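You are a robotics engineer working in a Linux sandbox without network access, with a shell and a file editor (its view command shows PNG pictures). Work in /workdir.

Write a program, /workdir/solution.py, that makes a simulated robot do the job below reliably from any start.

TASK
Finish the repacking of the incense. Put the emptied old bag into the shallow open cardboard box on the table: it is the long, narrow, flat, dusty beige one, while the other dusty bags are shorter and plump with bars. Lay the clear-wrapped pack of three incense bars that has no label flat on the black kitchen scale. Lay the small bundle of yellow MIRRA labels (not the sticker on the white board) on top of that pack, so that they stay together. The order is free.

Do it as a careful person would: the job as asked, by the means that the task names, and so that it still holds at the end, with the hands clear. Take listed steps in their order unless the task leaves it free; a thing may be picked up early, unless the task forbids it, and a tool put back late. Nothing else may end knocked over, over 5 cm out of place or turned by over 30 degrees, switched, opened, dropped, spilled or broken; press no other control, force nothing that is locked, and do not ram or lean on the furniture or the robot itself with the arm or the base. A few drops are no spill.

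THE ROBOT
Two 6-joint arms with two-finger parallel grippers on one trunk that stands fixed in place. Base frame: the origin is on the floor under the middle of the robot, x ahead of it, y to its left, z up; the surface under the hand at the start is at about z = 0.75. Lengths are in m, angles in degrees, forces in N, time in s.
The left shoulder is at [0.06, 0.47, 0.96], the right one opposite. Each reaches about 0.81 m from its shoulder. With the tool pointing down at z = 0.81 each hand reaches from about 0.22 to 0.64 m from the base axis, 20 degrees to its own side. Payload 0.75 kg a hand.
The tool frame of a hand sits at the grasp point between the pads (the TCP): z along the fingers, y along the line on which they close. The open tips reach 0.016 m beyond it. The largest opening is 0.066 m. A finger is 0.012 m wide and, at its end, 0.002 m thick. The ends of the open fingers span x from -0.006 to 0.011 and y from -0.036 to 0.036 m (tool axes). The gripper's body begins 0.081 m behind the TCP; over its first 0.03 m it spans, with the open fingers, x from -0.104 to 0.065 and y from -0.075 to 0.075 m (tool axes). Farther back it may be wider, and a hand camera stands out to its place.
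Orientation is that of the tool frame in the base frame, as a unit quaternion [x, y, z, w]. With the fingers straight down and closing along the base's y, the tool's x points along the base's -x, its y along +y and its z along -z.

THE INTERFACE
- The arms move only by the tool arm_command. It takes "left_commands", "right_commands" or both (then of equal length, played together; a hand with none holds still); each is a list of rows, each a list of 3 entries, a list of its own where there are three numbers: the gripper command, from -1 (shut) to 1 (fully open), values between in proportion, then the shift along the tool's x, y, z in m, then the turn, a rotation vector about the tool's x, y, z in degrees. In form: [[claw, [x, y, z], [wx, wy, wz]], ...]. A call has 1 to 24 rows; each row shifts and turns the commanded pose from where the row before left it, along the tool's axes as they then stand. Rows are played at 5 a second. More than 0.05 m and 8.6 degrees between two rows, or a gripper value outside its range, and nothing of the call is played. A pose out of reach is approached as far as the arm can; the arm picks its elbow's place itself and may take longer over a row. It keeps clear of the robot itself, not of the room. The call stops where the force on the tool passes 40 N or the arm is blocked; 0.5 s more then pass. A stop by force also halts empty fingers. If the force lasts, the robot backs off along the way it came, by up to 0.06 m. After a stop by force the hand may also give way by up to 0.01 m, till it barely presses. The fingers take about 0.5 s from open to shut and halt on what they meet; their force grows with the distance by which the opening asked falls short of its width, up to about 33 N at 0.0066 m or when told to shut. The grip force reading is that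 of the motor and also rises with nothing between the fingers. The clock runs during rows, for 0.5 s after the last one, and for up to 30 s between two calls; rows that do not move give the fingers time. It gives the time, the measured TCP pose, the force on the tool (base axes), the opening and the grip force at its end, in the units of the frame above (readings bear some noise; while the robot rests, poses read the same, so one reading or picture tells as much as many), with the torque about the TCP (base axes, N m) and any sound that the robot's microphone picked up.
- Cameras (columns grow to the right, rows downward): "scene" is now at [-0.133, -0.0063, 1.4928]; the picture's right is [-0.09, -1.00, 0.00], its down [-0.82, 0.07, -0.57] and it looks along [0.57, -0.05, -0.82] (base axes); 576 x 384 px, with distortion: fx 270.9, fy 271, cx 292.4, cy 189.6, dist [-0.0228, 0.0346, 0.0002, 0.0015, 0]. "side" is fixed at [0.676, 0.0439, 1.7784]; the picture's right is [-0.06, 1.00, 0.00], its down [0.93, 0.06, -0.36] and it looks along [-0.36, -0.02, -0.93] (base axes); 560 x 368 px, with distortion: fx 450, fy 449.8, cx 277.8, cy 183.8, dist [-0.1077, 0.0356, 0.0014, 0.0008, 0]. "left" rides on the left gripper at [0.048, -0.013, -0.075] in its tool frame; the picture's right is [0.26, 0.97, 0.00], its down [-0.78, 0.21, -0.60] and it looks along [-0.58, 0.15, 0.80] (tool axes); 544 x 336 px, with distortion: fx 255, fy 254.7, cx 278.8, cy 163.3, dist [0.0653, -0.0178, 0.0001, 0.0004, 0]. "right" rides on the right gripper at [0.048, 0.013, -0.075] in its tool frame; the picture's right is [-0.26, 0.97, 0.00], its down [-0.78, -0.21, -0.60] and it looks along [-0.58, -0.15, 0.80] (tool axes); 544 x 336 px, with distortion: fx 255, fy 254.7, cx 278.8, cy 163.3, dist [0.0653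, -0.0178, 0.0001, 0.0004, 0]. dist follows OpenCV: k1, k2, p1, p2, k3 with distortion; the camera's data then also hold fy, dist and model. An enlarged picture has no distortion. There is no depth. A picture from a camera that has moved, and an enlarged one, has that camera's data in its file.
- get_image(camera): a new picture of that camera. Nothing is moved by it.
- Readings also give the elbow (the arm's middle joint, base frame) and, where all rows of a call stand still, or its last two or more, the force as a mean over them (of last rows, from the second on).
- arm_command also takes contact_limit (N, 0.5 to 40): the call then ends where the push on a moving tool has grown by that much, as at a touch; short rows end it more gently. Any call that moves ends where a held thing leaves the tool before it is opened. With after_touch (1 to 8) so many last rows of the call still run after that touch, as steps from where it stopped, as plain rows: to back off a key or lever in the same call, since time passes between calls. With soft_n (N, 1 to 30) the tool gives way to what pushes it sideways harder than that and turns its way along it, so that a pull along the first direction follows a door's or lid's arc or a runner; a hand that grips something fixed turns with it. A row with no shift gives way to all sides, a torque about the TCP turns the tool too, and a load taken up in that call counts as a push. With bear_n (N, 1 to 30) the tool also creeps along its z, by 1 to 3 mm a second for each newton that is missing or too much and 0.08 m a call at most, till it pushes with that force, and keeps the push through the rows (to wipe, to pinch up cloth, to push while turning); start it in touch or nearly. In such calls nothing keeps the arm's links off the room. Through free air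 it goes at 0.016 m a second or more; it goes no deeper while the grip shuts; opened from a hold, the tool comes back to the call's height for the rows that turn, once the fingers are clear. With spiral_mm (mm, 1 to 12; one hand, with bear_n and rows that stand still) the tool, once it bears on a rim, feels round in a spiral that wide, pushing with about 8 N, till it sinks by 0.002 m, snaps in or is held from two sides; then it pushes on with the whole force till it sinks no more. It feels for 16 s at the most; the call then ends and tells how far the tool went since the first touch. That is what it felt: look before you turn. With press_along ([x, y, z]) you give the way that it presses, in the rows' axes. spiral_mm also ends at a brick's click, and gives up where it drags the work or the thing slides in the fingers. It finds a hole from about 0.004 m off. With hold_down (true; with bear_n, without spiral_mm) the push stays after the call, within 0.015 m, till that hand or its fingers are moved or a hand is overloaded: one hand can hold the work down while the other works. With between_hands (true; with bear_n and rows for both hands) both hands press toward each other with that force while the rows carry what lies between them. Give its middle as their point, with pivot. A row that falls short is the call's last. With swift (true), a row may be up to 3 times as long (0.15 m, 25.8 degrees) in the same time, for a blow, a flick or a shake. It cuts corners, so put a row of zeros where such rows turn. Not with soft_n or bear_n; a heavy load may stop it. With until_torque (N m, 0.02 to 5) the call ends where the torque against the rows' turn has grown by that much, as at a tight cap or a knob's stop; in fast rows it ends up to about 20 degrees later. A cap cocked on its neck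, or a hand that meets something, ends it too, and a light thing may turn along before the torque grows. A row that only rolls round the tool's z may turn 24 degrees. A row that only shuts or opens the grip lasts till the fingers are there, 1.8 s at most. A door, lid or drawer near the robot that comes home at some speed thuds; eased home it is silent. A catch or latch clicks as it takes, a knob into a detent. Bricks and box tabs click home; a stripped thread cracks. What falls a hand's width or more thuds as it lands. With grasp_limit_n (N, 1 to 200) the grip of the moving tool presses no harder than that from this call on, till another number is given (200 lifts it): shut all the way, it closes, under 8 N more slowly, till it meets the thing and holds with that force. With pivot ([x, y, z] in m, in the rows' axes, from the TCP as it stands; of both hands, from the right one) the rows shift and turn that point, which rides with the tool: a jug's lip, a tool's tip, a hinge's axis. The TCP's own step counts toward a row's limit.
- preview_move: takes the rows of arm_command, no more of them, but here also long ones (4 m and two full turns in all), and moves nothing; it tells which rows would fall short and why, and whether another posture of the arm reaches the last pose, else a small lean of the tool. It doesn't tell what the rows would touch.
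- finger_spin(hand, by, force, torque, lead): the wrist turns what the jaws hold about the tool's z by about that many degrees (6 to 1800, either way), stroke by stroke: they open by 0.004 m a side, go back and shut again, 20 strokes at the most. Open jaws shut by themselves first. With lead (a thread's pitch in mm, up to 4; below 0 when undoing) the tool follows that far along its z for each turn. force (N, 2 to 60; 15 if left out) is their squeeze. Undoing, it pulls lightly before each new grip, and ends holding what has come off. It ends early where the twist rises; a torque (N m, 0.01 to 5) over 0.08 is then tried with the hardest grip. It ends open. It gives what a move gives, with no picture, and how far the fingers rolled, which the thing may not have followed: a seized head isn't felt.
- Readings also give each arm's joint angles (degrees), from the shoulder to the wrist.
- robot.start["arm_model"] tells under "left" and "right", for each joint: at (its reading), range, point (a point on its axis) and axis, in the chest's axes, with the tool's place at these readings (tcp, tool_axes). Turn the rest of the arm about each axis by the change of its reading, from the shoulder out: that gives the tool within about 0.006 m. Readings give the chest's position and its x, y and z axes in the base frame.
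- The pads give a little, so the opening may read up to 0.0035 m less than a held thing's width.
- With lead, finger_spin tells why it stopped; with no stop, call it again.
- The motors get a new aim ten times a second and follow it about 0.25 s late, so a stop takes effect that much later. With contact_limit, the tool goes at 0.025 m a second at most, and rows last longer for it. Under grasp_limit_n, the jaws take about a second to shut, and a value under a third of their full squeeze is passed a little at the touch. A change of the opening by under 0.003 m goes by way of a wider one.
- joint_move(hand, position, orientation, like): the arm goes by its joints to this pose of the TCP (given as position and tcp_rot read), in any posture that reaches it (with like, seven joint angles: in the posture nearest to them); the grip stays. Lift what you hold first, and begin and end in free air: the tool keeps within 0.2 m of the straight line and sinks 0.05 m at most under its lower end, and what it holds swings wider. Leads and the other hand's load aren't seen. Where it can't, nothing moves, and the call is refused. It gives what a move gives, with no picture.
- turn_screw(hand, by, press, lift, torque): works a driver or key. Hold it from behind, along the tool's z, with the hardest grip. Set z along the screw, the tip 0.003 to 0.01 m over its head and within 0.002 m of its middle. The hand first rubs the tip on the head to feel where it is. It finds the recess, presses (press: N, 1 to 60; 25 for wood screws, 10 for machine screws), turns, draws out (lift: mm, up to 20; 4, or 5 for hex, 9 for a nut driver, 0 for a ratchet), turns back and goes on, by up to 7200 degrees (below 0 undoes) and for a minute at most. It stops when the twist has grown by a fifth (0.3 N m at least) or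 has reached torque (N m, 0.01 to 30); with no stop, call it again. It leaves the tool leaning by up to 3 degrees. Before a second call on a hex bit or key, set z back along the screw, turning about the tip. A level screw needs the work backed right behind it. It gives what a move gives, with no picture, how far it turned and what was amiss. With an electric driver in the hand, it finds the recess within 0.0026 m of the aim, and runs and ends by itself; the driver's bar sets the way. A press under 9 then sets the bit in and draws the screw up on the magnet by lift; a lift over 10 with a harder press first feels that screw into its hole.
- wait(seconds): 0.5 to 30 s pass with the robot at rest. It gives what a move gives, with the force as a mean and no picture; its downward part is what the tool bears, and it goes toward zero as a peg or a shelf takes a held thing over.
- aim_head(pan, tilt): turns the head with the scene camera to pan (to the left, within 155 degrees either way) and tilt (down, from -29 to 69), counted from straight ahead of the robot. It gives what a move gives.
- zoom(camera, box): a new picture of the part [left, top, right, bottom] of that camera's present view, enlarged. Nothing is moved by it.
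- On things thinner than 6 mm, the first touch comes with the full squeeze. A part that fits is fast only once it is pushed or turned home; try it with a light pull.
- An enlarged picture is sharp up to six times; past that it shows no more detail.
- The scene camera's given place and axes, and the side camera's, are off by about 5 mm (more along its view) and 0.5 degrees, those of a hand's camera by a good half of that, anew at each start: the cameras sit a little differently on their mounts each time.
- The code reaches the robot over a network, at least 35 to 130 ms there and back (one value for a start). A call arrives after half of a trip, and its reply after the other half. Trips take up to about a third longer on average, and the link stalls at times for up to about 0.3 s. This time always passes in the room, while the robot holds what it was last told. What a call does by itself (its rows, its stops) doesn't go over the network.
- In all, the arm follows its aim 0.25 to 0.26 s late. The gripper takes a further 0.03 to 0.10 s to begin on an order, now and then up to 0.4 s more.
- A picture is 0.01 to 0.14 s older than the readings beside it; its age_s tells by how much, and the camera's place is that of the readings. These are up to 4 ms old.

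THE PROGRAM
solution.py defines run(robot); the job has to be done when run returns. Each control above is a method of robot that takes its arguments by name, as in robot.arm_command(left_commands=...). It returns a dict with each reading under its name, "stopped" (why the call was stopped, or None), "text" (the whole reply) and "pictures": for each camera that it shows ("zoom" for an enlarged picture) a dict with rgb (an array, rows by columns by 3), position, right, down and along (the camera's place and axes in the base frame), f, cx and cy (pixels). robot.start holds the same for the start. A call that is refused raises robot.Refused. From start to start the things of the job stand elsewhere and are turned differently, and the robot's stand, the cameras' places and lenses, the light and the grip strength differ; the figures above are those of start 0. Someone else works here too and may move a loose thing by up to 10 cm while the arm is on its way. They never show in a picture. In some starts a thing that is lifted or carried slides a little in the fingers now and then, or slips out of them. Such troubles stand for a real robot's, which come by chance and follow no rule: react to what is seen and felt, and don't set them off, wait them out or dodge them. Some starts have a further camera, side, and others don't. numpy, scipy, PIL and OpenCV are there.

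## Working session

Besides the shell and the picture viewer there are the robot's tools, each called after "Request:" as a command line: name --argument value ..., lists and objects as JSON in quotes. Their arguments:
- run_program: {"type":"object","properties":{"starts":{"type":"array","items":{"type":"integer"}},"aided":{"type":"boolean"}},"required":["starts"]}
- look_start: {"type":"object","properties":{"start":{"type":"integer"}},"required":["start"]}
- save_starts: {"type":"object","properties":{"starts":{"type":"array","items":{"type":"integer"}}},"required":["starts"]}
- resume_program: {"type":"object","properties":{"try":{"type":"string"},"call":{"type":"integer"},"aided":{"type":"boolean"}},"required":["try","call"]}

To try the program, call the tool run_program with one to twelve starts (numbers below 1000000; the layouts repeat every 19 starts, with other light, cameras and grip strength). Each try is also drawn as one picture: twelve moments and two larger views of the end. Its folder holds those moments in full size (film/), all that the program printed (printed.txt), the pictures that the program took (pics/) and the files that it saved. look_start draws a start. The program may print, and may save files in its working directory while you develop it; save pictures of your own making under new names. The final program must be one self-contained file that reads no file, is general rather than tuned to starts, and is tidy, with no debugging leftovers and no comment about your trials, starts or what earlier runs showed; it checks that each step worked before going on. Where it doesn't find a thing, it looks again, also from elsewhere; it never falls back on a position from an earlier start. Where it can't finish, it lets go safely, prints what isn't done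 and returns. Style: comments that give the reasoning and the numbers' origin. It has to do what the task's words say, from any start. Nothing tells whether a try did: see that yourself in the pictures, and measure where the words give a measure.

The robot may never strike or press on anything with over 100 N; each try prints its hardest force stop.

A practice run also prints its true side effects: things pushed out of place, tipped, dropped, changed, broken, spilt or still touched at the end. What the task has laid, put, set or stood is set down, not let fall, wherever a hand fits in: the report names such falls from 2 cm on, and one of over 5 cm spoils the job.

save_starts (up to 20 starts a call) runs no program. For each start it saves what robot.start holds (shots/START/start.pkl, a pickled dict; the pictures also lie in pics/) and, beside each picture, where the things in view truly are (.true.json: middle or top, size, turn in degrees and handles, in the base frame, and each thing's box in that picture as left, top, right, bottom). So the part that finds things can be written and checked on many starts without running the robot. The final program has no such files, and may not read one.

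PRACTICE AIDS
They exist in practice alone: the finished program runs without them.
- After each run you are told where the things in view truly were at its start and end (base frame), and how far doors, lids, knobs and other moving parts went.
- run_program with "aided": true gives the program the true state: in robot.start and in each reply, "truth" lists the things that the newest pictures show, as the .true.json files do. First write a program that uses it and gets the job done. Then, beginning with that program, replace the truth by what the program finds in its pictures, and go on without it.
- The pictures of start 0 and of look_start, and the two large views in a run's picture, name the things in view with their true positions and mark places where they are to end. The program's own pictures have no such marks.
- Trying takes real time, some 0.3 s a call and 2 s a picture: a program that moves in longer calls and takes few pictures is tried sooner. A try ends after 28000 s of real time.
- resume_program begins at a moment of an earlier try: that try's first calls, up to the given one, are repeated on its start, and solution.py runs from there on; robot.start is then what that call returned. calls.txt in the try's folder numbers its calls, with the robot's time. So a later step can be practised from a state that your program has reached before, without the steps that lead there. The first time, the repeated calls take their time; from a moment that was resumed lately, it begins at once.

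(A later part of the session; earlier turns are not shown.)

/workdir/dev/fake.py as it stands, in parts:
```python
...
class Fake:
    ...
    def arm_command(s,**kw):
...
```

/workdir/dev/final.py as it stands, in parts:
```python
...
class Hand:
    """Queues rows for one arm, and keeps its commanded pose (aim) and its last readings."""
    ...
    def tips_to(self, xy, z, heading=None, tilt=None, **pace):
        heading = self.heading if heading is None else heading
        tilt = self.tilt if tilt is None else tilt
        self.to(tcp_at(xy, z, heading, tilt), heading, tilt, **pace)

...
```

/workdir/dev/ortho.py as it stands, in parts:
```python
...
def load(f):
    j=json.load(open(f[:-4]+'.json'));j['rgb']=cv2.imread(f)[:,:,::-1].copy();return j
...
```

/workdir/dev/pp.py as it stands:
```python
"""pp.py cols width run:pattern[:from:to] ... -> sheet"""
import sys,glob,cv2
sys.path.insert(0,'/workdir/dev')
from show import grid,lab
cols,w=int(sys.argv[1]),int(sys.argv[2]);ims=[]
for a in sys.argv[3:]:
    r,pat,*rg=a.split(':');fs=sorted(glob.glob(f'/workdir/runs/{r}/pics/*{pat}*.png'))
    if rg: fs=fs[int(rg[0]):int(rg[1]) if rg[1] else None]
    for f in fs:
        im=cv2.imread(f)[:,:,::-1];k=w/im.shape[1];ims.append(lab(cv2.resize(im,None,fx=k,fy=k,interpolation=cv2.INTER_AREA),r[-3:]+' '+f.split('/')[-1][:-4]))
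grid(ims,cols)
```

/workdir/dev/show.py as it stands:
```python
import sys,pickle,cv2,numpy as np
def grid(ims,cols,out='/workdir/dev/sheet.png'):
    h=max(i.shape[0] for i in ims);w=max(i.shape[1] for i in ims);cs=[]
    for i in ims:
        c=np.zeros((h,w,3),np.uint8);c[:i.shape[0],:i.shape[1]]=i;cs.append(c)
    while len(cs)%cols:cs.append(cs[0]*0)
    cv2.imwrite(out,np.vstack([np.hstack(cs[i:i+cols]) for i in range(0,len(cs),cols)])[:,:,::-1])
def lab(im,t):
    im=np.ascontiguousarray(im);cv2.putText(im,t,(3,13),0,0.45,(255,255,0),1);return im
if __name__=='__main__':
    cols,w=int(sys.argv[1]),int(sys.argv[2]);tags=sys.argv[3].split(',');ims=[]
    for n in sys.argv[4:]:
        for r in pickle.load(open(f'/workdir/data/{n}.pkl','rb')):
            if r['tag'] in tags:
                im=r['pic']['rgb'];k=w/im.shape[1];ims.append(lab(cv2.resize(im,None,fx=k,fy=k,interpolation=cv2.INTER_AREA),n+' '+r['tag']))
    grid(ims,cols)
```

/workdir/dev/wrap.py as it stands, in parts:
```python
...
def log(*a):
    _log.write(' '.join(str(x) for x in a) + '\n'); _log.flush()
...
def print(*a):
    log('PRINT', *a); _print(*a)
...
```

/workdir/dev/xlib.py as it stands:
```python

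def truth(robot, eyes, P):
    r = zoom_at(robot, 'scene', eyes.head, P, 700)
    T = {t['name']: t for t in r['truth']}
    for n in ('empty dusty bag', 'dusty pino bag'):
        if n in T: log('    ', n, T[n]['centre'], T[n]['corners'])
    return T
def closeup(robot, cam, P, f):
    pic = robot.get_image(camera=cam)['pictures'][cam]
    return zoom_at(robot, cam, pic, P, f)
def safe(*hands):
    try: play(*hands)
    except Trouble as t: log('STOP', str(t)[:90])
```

View /workdir/dev/sheet.png

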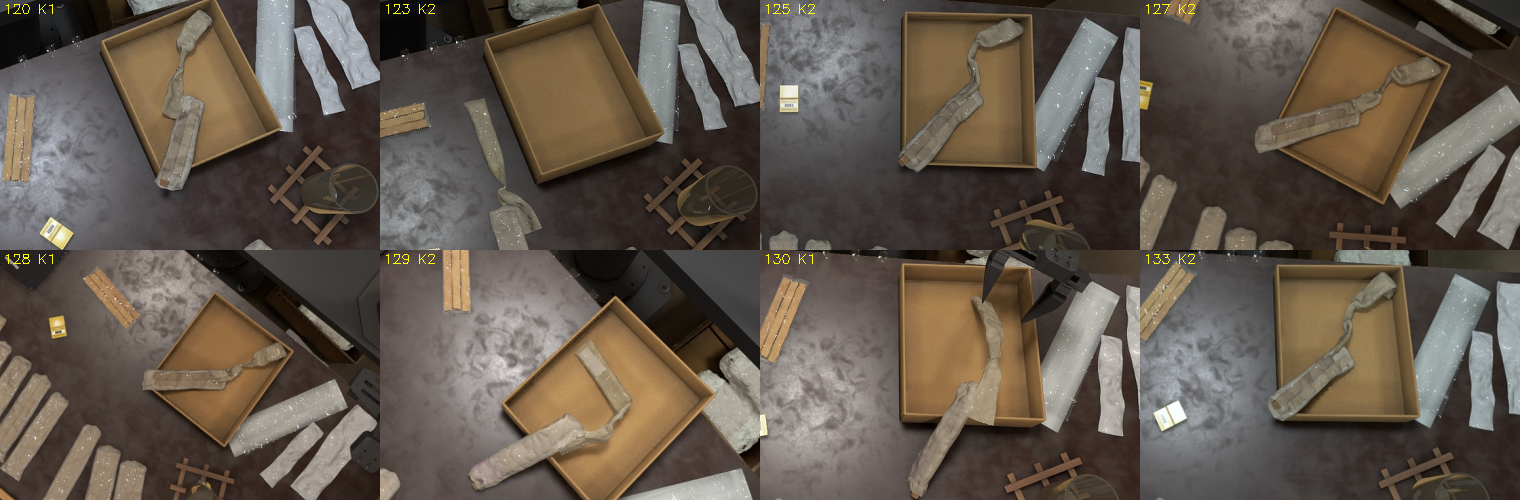

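```bash
cd /workdir; for s in 123 125 128; do echo == $s; grep -v "see \|stretch\|PRINT\|^r t\|cwd\|variant" runs/027_start$s/log.txt | cut -c1-122 | head -$((s==123?26:10)); done; for s in 129 130; do echo == $s;  grep -v "stretch\|PRINT\|^r t\|cwd\|variant" runs/027_start$s/log.txt | cut -c1-100; done; python dev/pp.py 3 400 027_start129:zoom:3:6 027_start130:zoom:3:6
```

```text
== 123
l t=7.7 p=[0.4956 0.0612 0.8752] err=[-5.1 -1.2  6.9] h=6 a=15 F=[-17.6, 18.1, -0.5] gap=0.0657 
   sight empty bag [0.5075 0.0761] 1 0.750 0.36 0.37 0.34
l t=8.8 p=[0.5244 0.0749 0.8097] err=[ 1.  -1.5 11.4] h=1 a=15 F=[1.9, -1.9, 5.2] gap=0.0539 
   sight empty bag [0.5055 0.0741] 2 0.750 0.35 0.37 0.32
l t=10.4 p=[0.5242 0.0748 0.7693] err=[ 1.7 -1.4 10. ] h=1 a=15 F=[2.0, -1.5, 6.4] gap=0.0539 
l t=11.2 p=[0.5244 0.0746 0.7692] err=[ 1.9 -1.6 14.9] h=1 a=15 F=[-9.7, 8.6, 12.0] gap=0.0546 
   borne at 0.9
l t=12.8 p=[0.5216 0.0768 0.7675] err=[-0.9  0.6 -2.7] h=1 a=15 F=[3.5, -2.5, 0.2] gap=0.0018 
l t=14.4 p=[0.5307 0.0786 0.8149] err=[-16.4   3.5 -43.9] h=1 a=20 F=[1.2, -1.7, 5.2] gap=0.0018 stopped in row 4 (left ha
l t=15.5 p=[0.5418 0.0796 0.8316] err=[ -5.3   4.5 -27.2] h=1 a=20 F=[0.8, -2.4, -8.1] gap=0.0018 
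l t=16.6 p=[0.5423 0.0792 0.8385] err=[ -27.7  -20.5 -105.5] h=-14 a=23 F=[-11.6, 11.4, -0.9] gap=0.0018 stopped in row 3 
l t=17.7 p=[0.5409 0.0793 0.8385] err=[ -29.1  -20.4 -105.5] h=-14 a=23 F=[-10.4, 9.6, -1.9] gap=0.0018 stopped in row 3 (
l t=18.7 p=[0.5377 0.0796 0.8378] err=[ -32.3  -20.1 -106.2] h=-14 a=23 F=[-3.7, 2.9, -0.6] gap=0.0018 stopped in row 3 (l
l t=20.1 p=[0.5377 0.0797 0.8405] err=[ -32.3  -20.  -103.5] h=-14 a=23 F=[9.8, -7.1, 1.9] gap=0.0018 stopped in row 4 (le
l t=20.9 p=[0.538  0.0794 0.8322] err=[ 0.3 -0.3  3.7] h=-9 a=16 F=[6.6, -7.1, 2.9] gap=0.0018 
l t=21.7 p=[0.5402 0.0785 0.8277] err=[ 2.5 -1.2 11.2] h=-9 a=16 F=[2.1, -2.3, 4.4] gap=0.0018 
l t=22.7 p=[0.5405 0.0781 0.8175] err=[ 2.8 -1.6 13. ] h=-9 a=16 F=[3.0, -1.2, 6.0] gap=0.0018 
l t=23.5 p=[0.5411 0.0775 0.8068] err=[ 3.4 -2.2 14.3] h=-9 a=16 F=[-2.5, 2.1, 5.2] gap=0.0018 
l t=24.4 p=[0.5405 0.0779 0.7977] err=[ 2.8 -1.8 10.2] h=-9 a=16 F=[-9.0, 7.0, 4.1] gap=0.0018 
l t=25.2 p=[0.5409 0.0776 0.7933] err=[ 3.2 -2.1 10.8] h=-9 a=16 F=[2.7, -2.2, 4.6] gap=0.0018 
l t=26.0 p=[0.5398 0.0778 0.7865] err=[ 2.1 -1.9  9. ] h=-9 a=16 F=[-5.1, 3.7, 5.0] gap=0.0018 
l t=26.8 p=[0.5401 0.0774 0.782 ] err=[ 2.4 -2.3  9.5] h=-9 a=16 F=[-0.5, 1.2, 4.4] gap=0.0018 
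l t=27.6 p=[0.5405 0.0769 0.7777] err=[ 2.8 -2.8 10.2] h=-9 a=16 F=[1.0, -0.9, 4.5] gap=0.0018 
l t=28.4 p=[0.5399 0.0771 0.7712] err=[ 2.2 -2.6  8.7] h=-9 a=16 F=[-5.3, 4.9, 5.2] gap=0.0018 
l t=29.1 p=[0.5404 0.077  0.7673] err=[ 2.7 -2.7  9.8] h=-9 a=16 F=[3.7, -3.0, 4.1] gap=0.0018 
l t=29.9 p=[0.5408 0.0768 0.767 ] err=[ 3.1 -2.9 14.5] h=-9 a=16 F=[1.3, -3.5, 13.5] gap=0.0018 
== 125
l t=7.8 p=[0.5016 0.068  0.8718] err=[-2.2 -0.8  3.7] h=6 a=13 F=[-14.1, 13.9, 0.2] gap=0.0658 
   sight empty bag [0.4977 0.0762] 7 0.750 0.37 0.38 0.36
l t=9.1 p=[0.5209 0.0769 0.8036] err=[-1.6 -2.4  5.5] h=7 a=13 F=[-8.5, 7.8, 3.6] gap=0.0538 
   sight empty bag [0.498  0.0743] 7 0.750 0.39 0.40 0.35
l t=10.7 p=[0.5228 0.076  0.7669] err=[-1.6 -3.7  7.8] h=7 a=13 F=[-17.4, 15.2, 7.6] gap=0.0542 
l t=11.4 p=[0.5231 0.0758 0.767 ] err=[-1.3 -3.9 12.9] h=7 a=13 F=[-9.6, 7.6, 12.1] gap=0.0549 
l t=12.2 p=[0.5232 0.0755 0.7669] err=[-1.2 -4.2 17.8] h=7 a=13 F=[-18.2, 15.4, 17.6] gap=0.0554 
   borne at -1.2
l t=13.2 p=[0.523  0.0744 0.7671] err=[-1.4 -5.3 -0.8] h=7 a=13 F=[-5.6, 4.4, -1.0] gap=0.0467 stopped in row 2 (left hand
l t=14.5 p=[0.5233 0.0752 0.7673] err=[0.3 0.8 5.2] h=7 a=13 F=[-18.8, 18.2, 2.6] gap=0.0016 
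== 128
l t=7.7 p=[0.5068 0.0722 0.8713] err=[-2.7 -1.2  3.1] h=6 a=14 F=[-19.9, 21.3, -1.0] gap=0.066 
   sight empty bag [0.5006 0.0706] 6 0.750 0.34 0.35 0.33
l t=8.8 p=[0.5278 0.072  0.8028] err=[-3.2 -1.8  4.6] h=6 a=14 F=[-21.0, 19.8, 1.4] gap=0.0537 
   sight empty bag [0.5026 0.0708] 6 0.750 0.37 0.37 0.34
l t=10.3 p=[0.5337 0.0721 0.767 ] err=[-0.5 -3.5  7.8] h=6 a=14 F=[-8.4, 7.1, 7.4] gap=0.0543 
l t=11.1 p=[0.534  0.0719 0.767 ] err=[-0.2 -3.7 12.8] h=6 a=14 F=[-24.0, 18.8, 12.3] gap=0.0547 
l t=12.2 p=[0.5338 0.0704 0.7673] err=[-0.4 -5.2 18.1] h=6 a=14 F=[5.2, -4.5, -0.2] gap=0.0584 stopped in row 1 (left hand
l t=19.4 p=[0.5094 0.0769 0.8746] err=[-3.3  3.2  6.2] h=6 a=16 F=[-10.2, 8.9, 2.0] gap=0.0659 
   sight empty bag [0.5008 0.0703] 7 0.750 0.34 0.34 0.33
l t=20.5 p=[0.5357 0.0775 0.8055] err=[-1.7  2.7  7.1] h=7 a=16 F=[-21.1, 20.1, 2.5] gap=0.0543 
== 129
   see box n=3 [0.466  0.2709] -3 0.750 0.64
   see empty bag n=3 [0.5605 0.1129] 6 0.750 0.25
l t=7.9 p=[0.5515 0.1139 0.8734] err=[-2.6  1.6  4.6] h=6 a=20 F=[-18.5, 15.5, 0.1] gap=0.0659 
   sight empty bag [0.5421 0.1144] 9 0.750 0.31 0.32 0.30
l t=9.2 p=[0.5836 0.1194 0.8035] err=[-0.8 -1.7  4.7] h=9 a=20 F=[-20.7, 16.3, 3.7] gap=0.054 
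   sight empty bag [0.5461 0.115 ] 9 0.750 0.34 0.36 0.31
l t=10.8 p=[0.5877 0.1187 0.7695] err=[ 2.5 -4.1  9.7] h=9 a=20 F=[4.5, -4.8, 4.6] gap=0.054 
l t=11.7 p=[0.5882 0.1186 0.7674] err=[ 3.  -4.2 12.6] h=9 a=20 F=[-12.2, 9.8, 8.6] gap=0.054 
l t=12.5 p=[0.5899 0.1181 0.7675] err=[ 4.7 -4.7 17.7] h=9 a=20 F=[5.0, -4.2, 9.9] gap=0.054 
   borne at -1.3
l t=14.2 p=[0.5885 0.1224 0.7674] err=[ 3.3 -0.4 -1.1] h=9 a=20 F=[9.4, -6.4, 0.0] gap=0.0018 
l t=15.6 p=[0.6027 0.129  0.8328] err=[ -4.    4.4 -26.5] h=9 a=29 F=[6.0, -4.1, -6.5] gap=0.0018 
l t=17.0 p=[0.6084 0.1367 0.9176] err=[ -2.3   0.6 -26.7] h=-6 a=28 F=[0.0, 0.0, -7.9] gap=0.0018 
l t=18.2 p=[0.6117 0.2153 0.9235] err=[ -0.6  -1.7 -20.3] h=-26 a=20 F=[26.2, -12.1, -1.7] gap=0.001
l t=19.9 p=[0.5205 0.2447 0.9333] err=[  0.9   0.3 -11.1] h=-31 a=38 F=[15.5, -7.9, -2.7] gap=0.0018
l t=21.3 p=[0.467  0.2847 0.888 ] err=[ 0.1 -2.8 -6.4] h=-33 a=38 F=[13.9, -6.1, -4.3] gap=0.0018 
l t=22.6 p=[0.4558 0.2902 0.839 ] err=[-0.7  0.1  5.4] h=-26 a=18 F=[-11.2, 5.9, 1.7] gap=0.0018 
l t=24.1 p=[0.4101 0.3107 0.8013] err=[ 2.8 -0.7  2.7] h=4 a=18 F=[6.5, -3.4, 1.1] gap=0.0018 
l t=26.0 p=[0.405  0.3135 0.8987] err=[-2.3  2.1 -9.9] h=4 a=18 F=[0.6, 0.0, -9.4] gap=0.0296 
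   see box n=3 [0.422  0.2839] 2 0.750 0.34
== 130
   see box n=3 [0.472 0.23 ] 0 0.750 0.71
   see empty bag n=3 [0.5508 0.0717] 6 0.750 0.31
l t=7.7 p=[0.522  0.0695 0.8719] err=[-3.7  0.4  2.6] h=6 a=29 F=[-15.0, 15.4, 1.0] gap=0.066 
   sight empty bag [0.5762 0.0632] 8 0.750 0.26 0.28 0.24
l t=8.8 p=[0.5731 0.0617 0.8022] err=[-1.5 -1.2  2.9] h=8 a=29 F=[-20.5, 20.2, 1.7] gap=0.0542 
   sight empty bag [0.5759 0.0651] 8 0.750 0.31 0.33 0.26
l t=10.3 p=[0.5757 0.0634 0.7717] err=[-0.2 -2.8 11.4] h=8 a=29 F=[-4.8, 1.4, 10.2] gap=0.0543 
l t=11.1 p=[0.576  0.0624 0.7718] err=[ 0.1 -3.8 16.5] h=8 a=29 F=[-26.5, 21.3, 16.4] gap=0.0548 
   borne at 2.5
l t=12.4 p=[0.5766 0.0676 0.7713] err=[ 0.7  1.4 -1.5] h=8 a=29 F=[-0.5, 0.8, 2.7] gap=0.0016 
l t=13.9 p=[0.5943 0.0728 0.835 ] err=[ -1.3   4.9 -24.2] h=8 a=43 F=[24.4, -25.3, -5.5] gap=0.0016 
l t=15.4 p=[0.6211 0.0893 0.9167] err=[ -1.6   0.2 -27.6] h=-7 a=41 F=[-0.6, 0.6, -8.1] gap=0.0016 
l t=16.6 p=[0.6219 0.1687 0.9223] err=[  0.6  -1.9 -22. ] h=-27 a=29 F=[24.5, -13.4, -1.9] gap=0.001
l t=18.0 p=[0.5291 0.1947 0.9312] err=[  1.3   1.3 -12.8] h=-32 a=47 F=[14.2, -7.8, -2.8] gap=0.0016
l t=19.6 p=[0.4729 0.2329 0.8862] err=[-0.1 -0.8 -7.8] h=-34 a=47 F=[10.8, -8.3, -6.4] gap=0.0016 
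l t=20.4 p=[0.4723 0.2335 0.8853] err=[ 3.2 -6.  51.7] h=-34 a=18 F=[8.9, -3.2, -5.1] gap=0.0016 
l t=22.0 p=[0.4581 0.2449 0.8622] err=[ 34.3 -20.9  63.6] h=-17 a=18 F=[-0.4, 1.3, 4.8] gap=0.0016 
l t=24.5 p=[0.4344 0.2599 0.899 ] err=[10.6 -5.9 -9.6] h=-17 a=18 F=[11.3, -4.9, -8.5] gap=0.0296 
   see box n=3 [0.468 0.232] 2 0.750 0.44
```

View /workdir/dev/sheet.png

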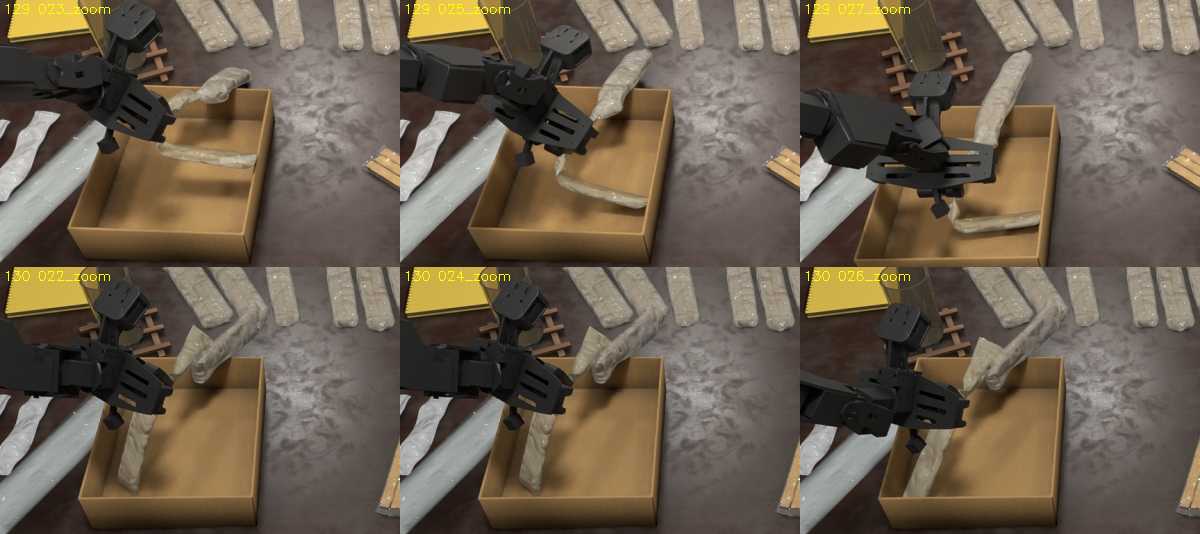

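```bash
cd /workdir; sed -n 19,26p runs/027_start130/calls.txt | tr '\n' ';'; cat > dev/x3.py <<'E'

def run(robot):
    L = Hand(robot, 'left'); L.claw = -1
    log(robot.start['text'][:900].replace('\n', ' | '))
    log(robot.start['arm_model']['left'] if 'arm_model' in robot.start else '')
    L.tips_to(np.array([0.476, 0.237]), 0.815, -34, 18, step=0.028)
    log(robot.preview_move(left_commands=L.rows)['text'][:700])
    r = robot.arm_command(left_commands=L.rows); log(r['text'][:900].replace('\n', ' | '))
E
cd dev; cat final.py wrap.py xlib.py x3.py > ../solution.py; python - <<'E'
import pickle
s=pickle.load(open('/workdir/shots/101/start.pkl','rb'))
m=s['arm_model']['left']
print([(j['at'],j['range']) for j in (m['joints'] if 'joints' in m else m)])
E
```

```text
19 19.6 s zoom;20 20.4 s arm_command;21 20.4 s zoom;22 22.0 s arm_command;23 22.0 s zoom;24 24.5 s arm_command;25 25.5 s arm_command;26 25.6 s zoom;Traceback (most recent call last):
  File "<stdin>", line 4, in <module>
TypeError: string indices must be integers, not 'str'
```

Request:
resume_program --try "027_start130" --call 20 --aided false

```text
start 130: the program ran to its end; ended at 21 s after 2 calls; force stops 0; side effects: old bag is still touched; picture: runs/028_start130/film.png
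truly, at the start (base frame, m): empty dusty bag middle [0.554, 0.067, 0.756]; order box top [0.468, 0.226, 0.756], turned -89.0 degrees; unlabelled incense pack middle [0.438, -0.093, 0.756], turned -106.0 degrees; kitchen scale pan top [0.518, -0.3, 0.768], turned -90.0 degrees; bundle of mirra labels middle [0.63, -0.118, 0.755], turned -166.0 degrees; tape strip middle [0.3, 0.086, 0.75], turned -96.0 degrees; kitchen scale tare button middle [0.414, -0.355, 0.769], slid to -0.0 (shut 0.0, open 0.002); open order box middle [0.468, 0.226, 0.787], turned -89.0 degrees; kitchen scale middle [0.5, -0.3, 0.759], turned -90.0 degrees; label slip middle [0.529, 0.065, 0.751], its own corners [[0.505, 0.074, 0.751], [0.506, 0.053, 0.751], [0.554, 0.057, 0.751], [0.552, 0.078, 0.751]], 100% lying open; packing tape roll middle [0.437, -0.471, 0.774], turned -90.0 degrees; sealed bundle of cellophane bags middle [0.454, 0.421, 0.752], its own corners [[0.344, 0.518, 0.753], [0.311, 0.456, 0.753], [0.564, 0.325, 0.752], [0.597, 0.387, 0.753]], 100% lying open; new cellophane bag middle [0.449, 0.427, 0.755]
truly, at the end (base frame, m): empty dusty bag middle [0.472, 0.248, 0.851]; order box top [0.466, 0.23, 0.756], turned -88.0 degrees; unlabelled incense pack middle [0.438, -0.093, 0.756], turned -106.0 degrees; kitchen scale pan top [0.518, -0.3, 0.768], turned -90.0 degrees; bundle of mirra labels middle [0.63, -0.118, 0.755], turned -166.0 degrees; open order box middle [0.466, 0.229, 0.787], turned -88.0 degrees; label slip middle [0.407, 0.291, 0.784], its own corners [[0.403, 0.307, 0.763], [0.39, 0.291, 0.764], [0.412, 0.275, 0.803], [0.425, 0.291, 0.802]], 67% lying open; pino incense bar middle [0.616, 0.179, 0.823], turned 178.0 degrees; dusty pino bag middle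 [0.624, 0.177, 0.828]; pino incense bar middle [0.634, 0.173, 0.833], turned 178.0 degrees; pino label slip middle [0.662, 0.155, 0.815], its own corners [[0.646, 0.164, 0.838], [0.636, 0.162, 0.805], [0.679, 0.145, 0.793], [0.689, 0.148, 0.825]], 31% lying open; sealed bundle of cellophane bags middle [0.454, 0.421, 0.752], its own corners [[0.344, 0.518, 0.753], [0.311, 0.456, 0.753], [0.564, 0.325, 0.752], [0.597, 0.387, 0.753]], 100% lying open; new cellophane bag middle [0.449, 0.427, 0.755]; tape strip middle [0.3, 0.086, 0.75], turned -96.0 degrees; crumpled empty bag middle [0.509, 0.482, 0.757]; dark brown glass tumbler middle [0.71, 0.375, 0.825], turned -90.0 degrees
truly, parts that move: kitchen scale tare button slides from 0 (shut) to 2 (open) mm: -0 at the start, -0 to -0 on the way, -0 at the end
```

```bash
cd /workdir; cut -c1-950 runs/028_start130/log.txt
```

```text
time: 20.4 | left_position: [0.4723, 0.2335, 0.8853] | left_tcp_rot: [0.268, 0.882, -0.117, 0.37] | left_contact_force: [8.2, -2.6, -5.2] | left_torque: [-0.4, 0.03, -0.24] | left_finger_gap: 0.0017 | left_grasp_force: 31.7 | left_joint angles: [27.9, 12.6, 0.0, 123.1, 104.8, 4.7, -108.8] | left_elbow: [0.1695, 0.4136, 1.2404] | left hand out of reach, approached as far as the arm can: row 1 (row 1: the arm can't take that pose from this posture; short by 0.013 m and 6.0 degrees) | right_position: [0.2997, -0.4517, 1.0783] | right_tcp_rot: [0.003, 1.0, 0.007, -0.002] | right_contact_force: [5.9, 0.5, 0.5] | right_torque: [-0.06, -0.07, -0.05] | right_finger_gap: 0.066 | right_grasp_force: 0.1 | right_joint angles: [3.7, -22.2, 0.0, 108.8, 0.8, 93.6, 4.0] | right_elbow: [0.0015, -0.4731, 1.2627] | left joints allow a turn about the tool's z of: [80.0, -290.0] | chest position: [0.0001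, 0.0001, 0.9601] | chest axes: [[1.0, 0.0, 
{'at': [52.05, 17.76, 0.0, 76.46, 0.11, 86.49, 51.8], 'range': [[-175.0, 175.0], [-104.0, 70.0], [0.0, 0.0], [2.0, 178.0], [-175.0, 175.0], [-105.0, 126.0], [-175.0, 175.0]], 'point': [[0.06, 0.47, -0.048], [0.06, 0.47, 0.0], [0.06, 0.47, 0.0], [0.1512, 0.3531, 0.2675], [0.2738, 0.1959, 0.2528], [0.3352, 0.1172, 0.2455], [0.3342, 0.1181, 0.1407]], 'axis': [[0.0, 0.0, -1.0], [0.7885, 0.615, 0.0], [0.0, 0.0, 0.0], [0.7885, 0.615, 0.0], [-0.6134, 0.7864, 0.0736], [0.7884, 0.6152, -0.0019], [0.0091, -0.0085, 0.9999]], 'slides': [False, False, False, False, False, False, False], 'tcp': [0.3334, 0.1189, 0.0457], 'tool_axes': [[-1.0, 0.0032, 0.0083], [0.0033, 1.0, 0.0085], [-0.0083, 0.0085, -0.9999]]}
left hand would fall short: row 1, 2, 3 (row 1: the arm can't take that pose from this posture; short by 0.011 m and 6.0 degrees; another posture of the arm reaches the last pose)
time: 21.4 | left_position: [0.4707, 0.234, 0.8838] | left_tcp_rot: [0.269, 0.884, -0.116, 0.365] | left_contact_force: [2.6, -1.1, -2.0] | left_torque: [-0.18, 0.08, -0.11] | left_finger_gap: 0.0017 | left_grasp_force: 31.9 | left_joint angles: [27.9, 12.6, 0.0, 123.1, 96.6, 4.7, -100.6] | left_elbow: [0.1695, 0.4136, 1.2404] | left hand out of reach, approached as far as the arm can: row 1 (row 1: the arm can't take that pose from this posture; short by 0.011 m and 6.0 degrees) | right_position: [0.2997, -0.4517, 1.0784] | right_tcp_rot: [0.003, 1.0, 0.007, -0.002] | right_contact_force: [4.9, 0.9, 0.7] | right_torque: [-0.06, -0.09, 0.0] | right_finger_gap: 0.066 | right_grasp_force: 0.0 | right_joint angles: [3.7, -22.2, 0.0, 108.8, 0.8, 93.6, 4.0] | right_elbow: [0.0015, -0.4731, 1.2627] | left joints allow a turn about the tool's z of: [90.0, -280.0] | chest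 position: [0.0001, 0.0001, 0.9601] | chest axes: [[1.0, 0.0, 0.
```

```bash
cd /workdir/dev; ls; cat mk.sh; cat var.py; cat wrap.py
```

```text
brief.py
e1.py
e2.py
e3.py
e4.py
e5.py
e6.py
e7.py
ends.py
fake.py
feat.py
final.py
final_v1.py
keep.sh
last.sh
lib0.py
list.py
m0.png
m1.py
m18.png
m2.py
m3.py
m4.py
m9.png
mk.sh
mos.py
ortho.py
pp.py
s1.png
s2.png
see.py
sheet.png
sheet.py
show.py
t1.py
t10.py
t2.py
t3.py
t4.py
t5.py
t6.py
t7.py
t8.py
t9.py
var.py
wrap.py
x1.py
x2.py
x3.py
xlib.py
#!/bin/bash
cd /workdir/dev; cat final.py wrap.py "$@" > /workdir/solution.py
python -c "import ast;ast.parse(open('/workdir/solution.py').read())"

H = 0.925
P = [(-0.035,-0.03,H,15,0),(-0.03,0.05,H,35,0),(0.06,0.07,H,40,18),(0.115,0.11,0.875,42,18)]
WAYS = dict(
 K1=P+[(0.125,0.12,0.815,42,None),(0.17,0.147,0.78,25,None)],
 K2=P+[(0.13,0.115,0.815,35,None),(0.18,0.135,0.78,5,None)])
Job.pack_is_on_scale = Job.labels_are_on_pack = lambda self: True
ATTEMPTS = 3
def setup(robot):
    k = int(os.getcwd().split('start')[-1])
    VAR['name'] = list(WAYS)[k % len(WAYS)]; log('variant', VAR)
def stow_bag(self):
    hand, bag, box = self.left, self.locate(BAG), self.locate(BOX)
    grip, error = self.pinch_bag(bag, 0.028 + 0.007 * self.dither())
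    heading, tilt = hand.heading, hand.tilt
    axis = bag.angle + wrap(box.angle - bag.angle, 180)
    side = np.sign((box.xy - bag.xy) @ unit(axis + 90))
    back, inward = -unit(axis), side * unit(axis + 90)
    corner = box.xy + error - 0.123 * back - 0.103 * inward
    def carry(xy, z, turn, dip):
        aim = heading - side * turn
        for spare in range(3, -1, -1):
            hand.tips_to(xy, z, aim, max(min(tilt, 18) if dip is None else tilt + dip, hand.least_tilt(xy, z, aim)), step=0.028)
            try:
                return play(hand)
            except Trouble:
                if not spare or hand.gap < NOTHING or hand.place[2] < TABLE + 0.04:
                    raise
    hand.to(hand.aim + 0.045 * UP, rows=2)
    carry(grip + 0.025 * unit(heading), TABLE + 0.09, 0, 0)
    for i, j, z, turn, dip in WAYS[VAR['name']]:
        carry(corner + i * back + j * inward, z, turn, dip)
        if z < 0.88: zoom_at(hand.robot, 'scene', self.eyes.head, [*(box.xy + [0.05, -0.02]), 0.8], 950)
    hand.set_gap(0.03)
    hand.stay(2)
    hand.to(hand.aim + 0.11 * UP, rows=3)
    play(hand)
Job.stow_bag = stow_bag
Job.bag_is_in_box = lambda self: stretch_in_box(self.pictures, self.locate(BOX)) > 0.1

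# ---- dev logging
import os, re, pickle
np.set_printoptions(precision=4, suppress=True, linewidth=200)
_log = open('log.txt', 'w')
def log(*a):
    _log.write(' '.join(str(x) for x in a) + '\n'); _log.flush()
_read = Hand.read
def _r(h, r):
    _read(h, r)
    if hasattr(h, 'aim') and np.linalg.norm(h.aim - [0.3, 0.45 * h.sign, 1.08]) > 1e-3 or r.get('stopped'):
        log(f"{h.side[0]} t={r['time']} p={h.place} err={((h.place-getattr(h,'aim',h.place))*1000).round(1)} h={getattr(h,'heading',0):.0f} a={getattr(h,'tilt',0):.0f} F={r[h.side+'_contact_force']} gap={h.gap} {(r.get('stopped') or '')[:110]}")
Hand.read = _r
_find = find
def find(pictures, thing, *a, **k):
    sp = _find(pictures, thing, *a, **k)
    log(f"   see {thing.name} n={len(pictures)}", sp and f"{sp.xy} {sp.angle:.0f} {sp.base:.3f}", ' '.join(_fits)); _fits.clear()
    return sp
_sight = Job.sight
def _s(self, hand, thing, near):
    sp = None
    try: sp = _sight(self, hand, thing, near); return sp
    finally: log(f"   sight {thing.name}", sp and f"{sp.xy} {sp.angle:.0f} {sp.base:.3f}", ' '.join(_fits)); _fits.clear()
Job.sight = _s
_fit = fit; _fits = []
def fit(*a):
    s, sp = _fit(*a); _fits.append(f"{s:.2f}"); return s, sp
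_sb = stretch_in_box
def stretch_in_box(p, b):
    v = _sb(p, b); log('   stretch', round(v, 3)); return v
_fd = feel_down
def feel_down(h, e):
    _fd(h, e); log('   borne at', round((h.place[2] - e) * 1000, 1))
_print = print
def print(*a):
    log('PRINT', *a); _print(*a)
def zoom_at(robot, cam, pic, P, f):
    size = np.array(pic["rgb"].shape[1::-1]); half = size * pic["f"] / f / 2
    m = np.clip(project(pic, P), half, size - half)
    return robot.zoom(camera=cam, box=[int(e) for e in (*(m - half), *(m + half))])
_run = run
def run(robot):
    if 'scene' not in robot.start.get('pictures', {}) or 'left' not in robot.start['pictures']:
        robot.start['pictures'] = {c: robot.get_image(camera=c)['pictures'][c] for c in ('scene', 'left', 'right')}
    log('cwd', os.getcwd())
    setup(robot)
    _run(robot)
    if 'truth' in robot.start:
        robot.wait(seconds=3)
        T = {t['name']: t for t in robot.start['truth']}
        r = robot.get_image(camera='scene'); T.update({t['name']: t for t in r['truth']})
        cam = 'side' if 'side' in robot.start['pictures'] else 'scene'
        pic = robot.start['pictures']['side'] if cam == 'side' else r['pictures']['scene']
        b = T['open order box']['centre']
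        z = zoom_at(robot, cam, pic, [b[0] + 0.06, b[1] - 0.03, 0.8], 900); T.update({t['name']: t for t in z['truth']})
        pickle.dump(dict(T=T, rgb=z['pictures']['zoom']['rgb'], V=VAR.get('name')), open('end.pkl', 'wb'))
VAR = {}
def setup(robot): pass
```

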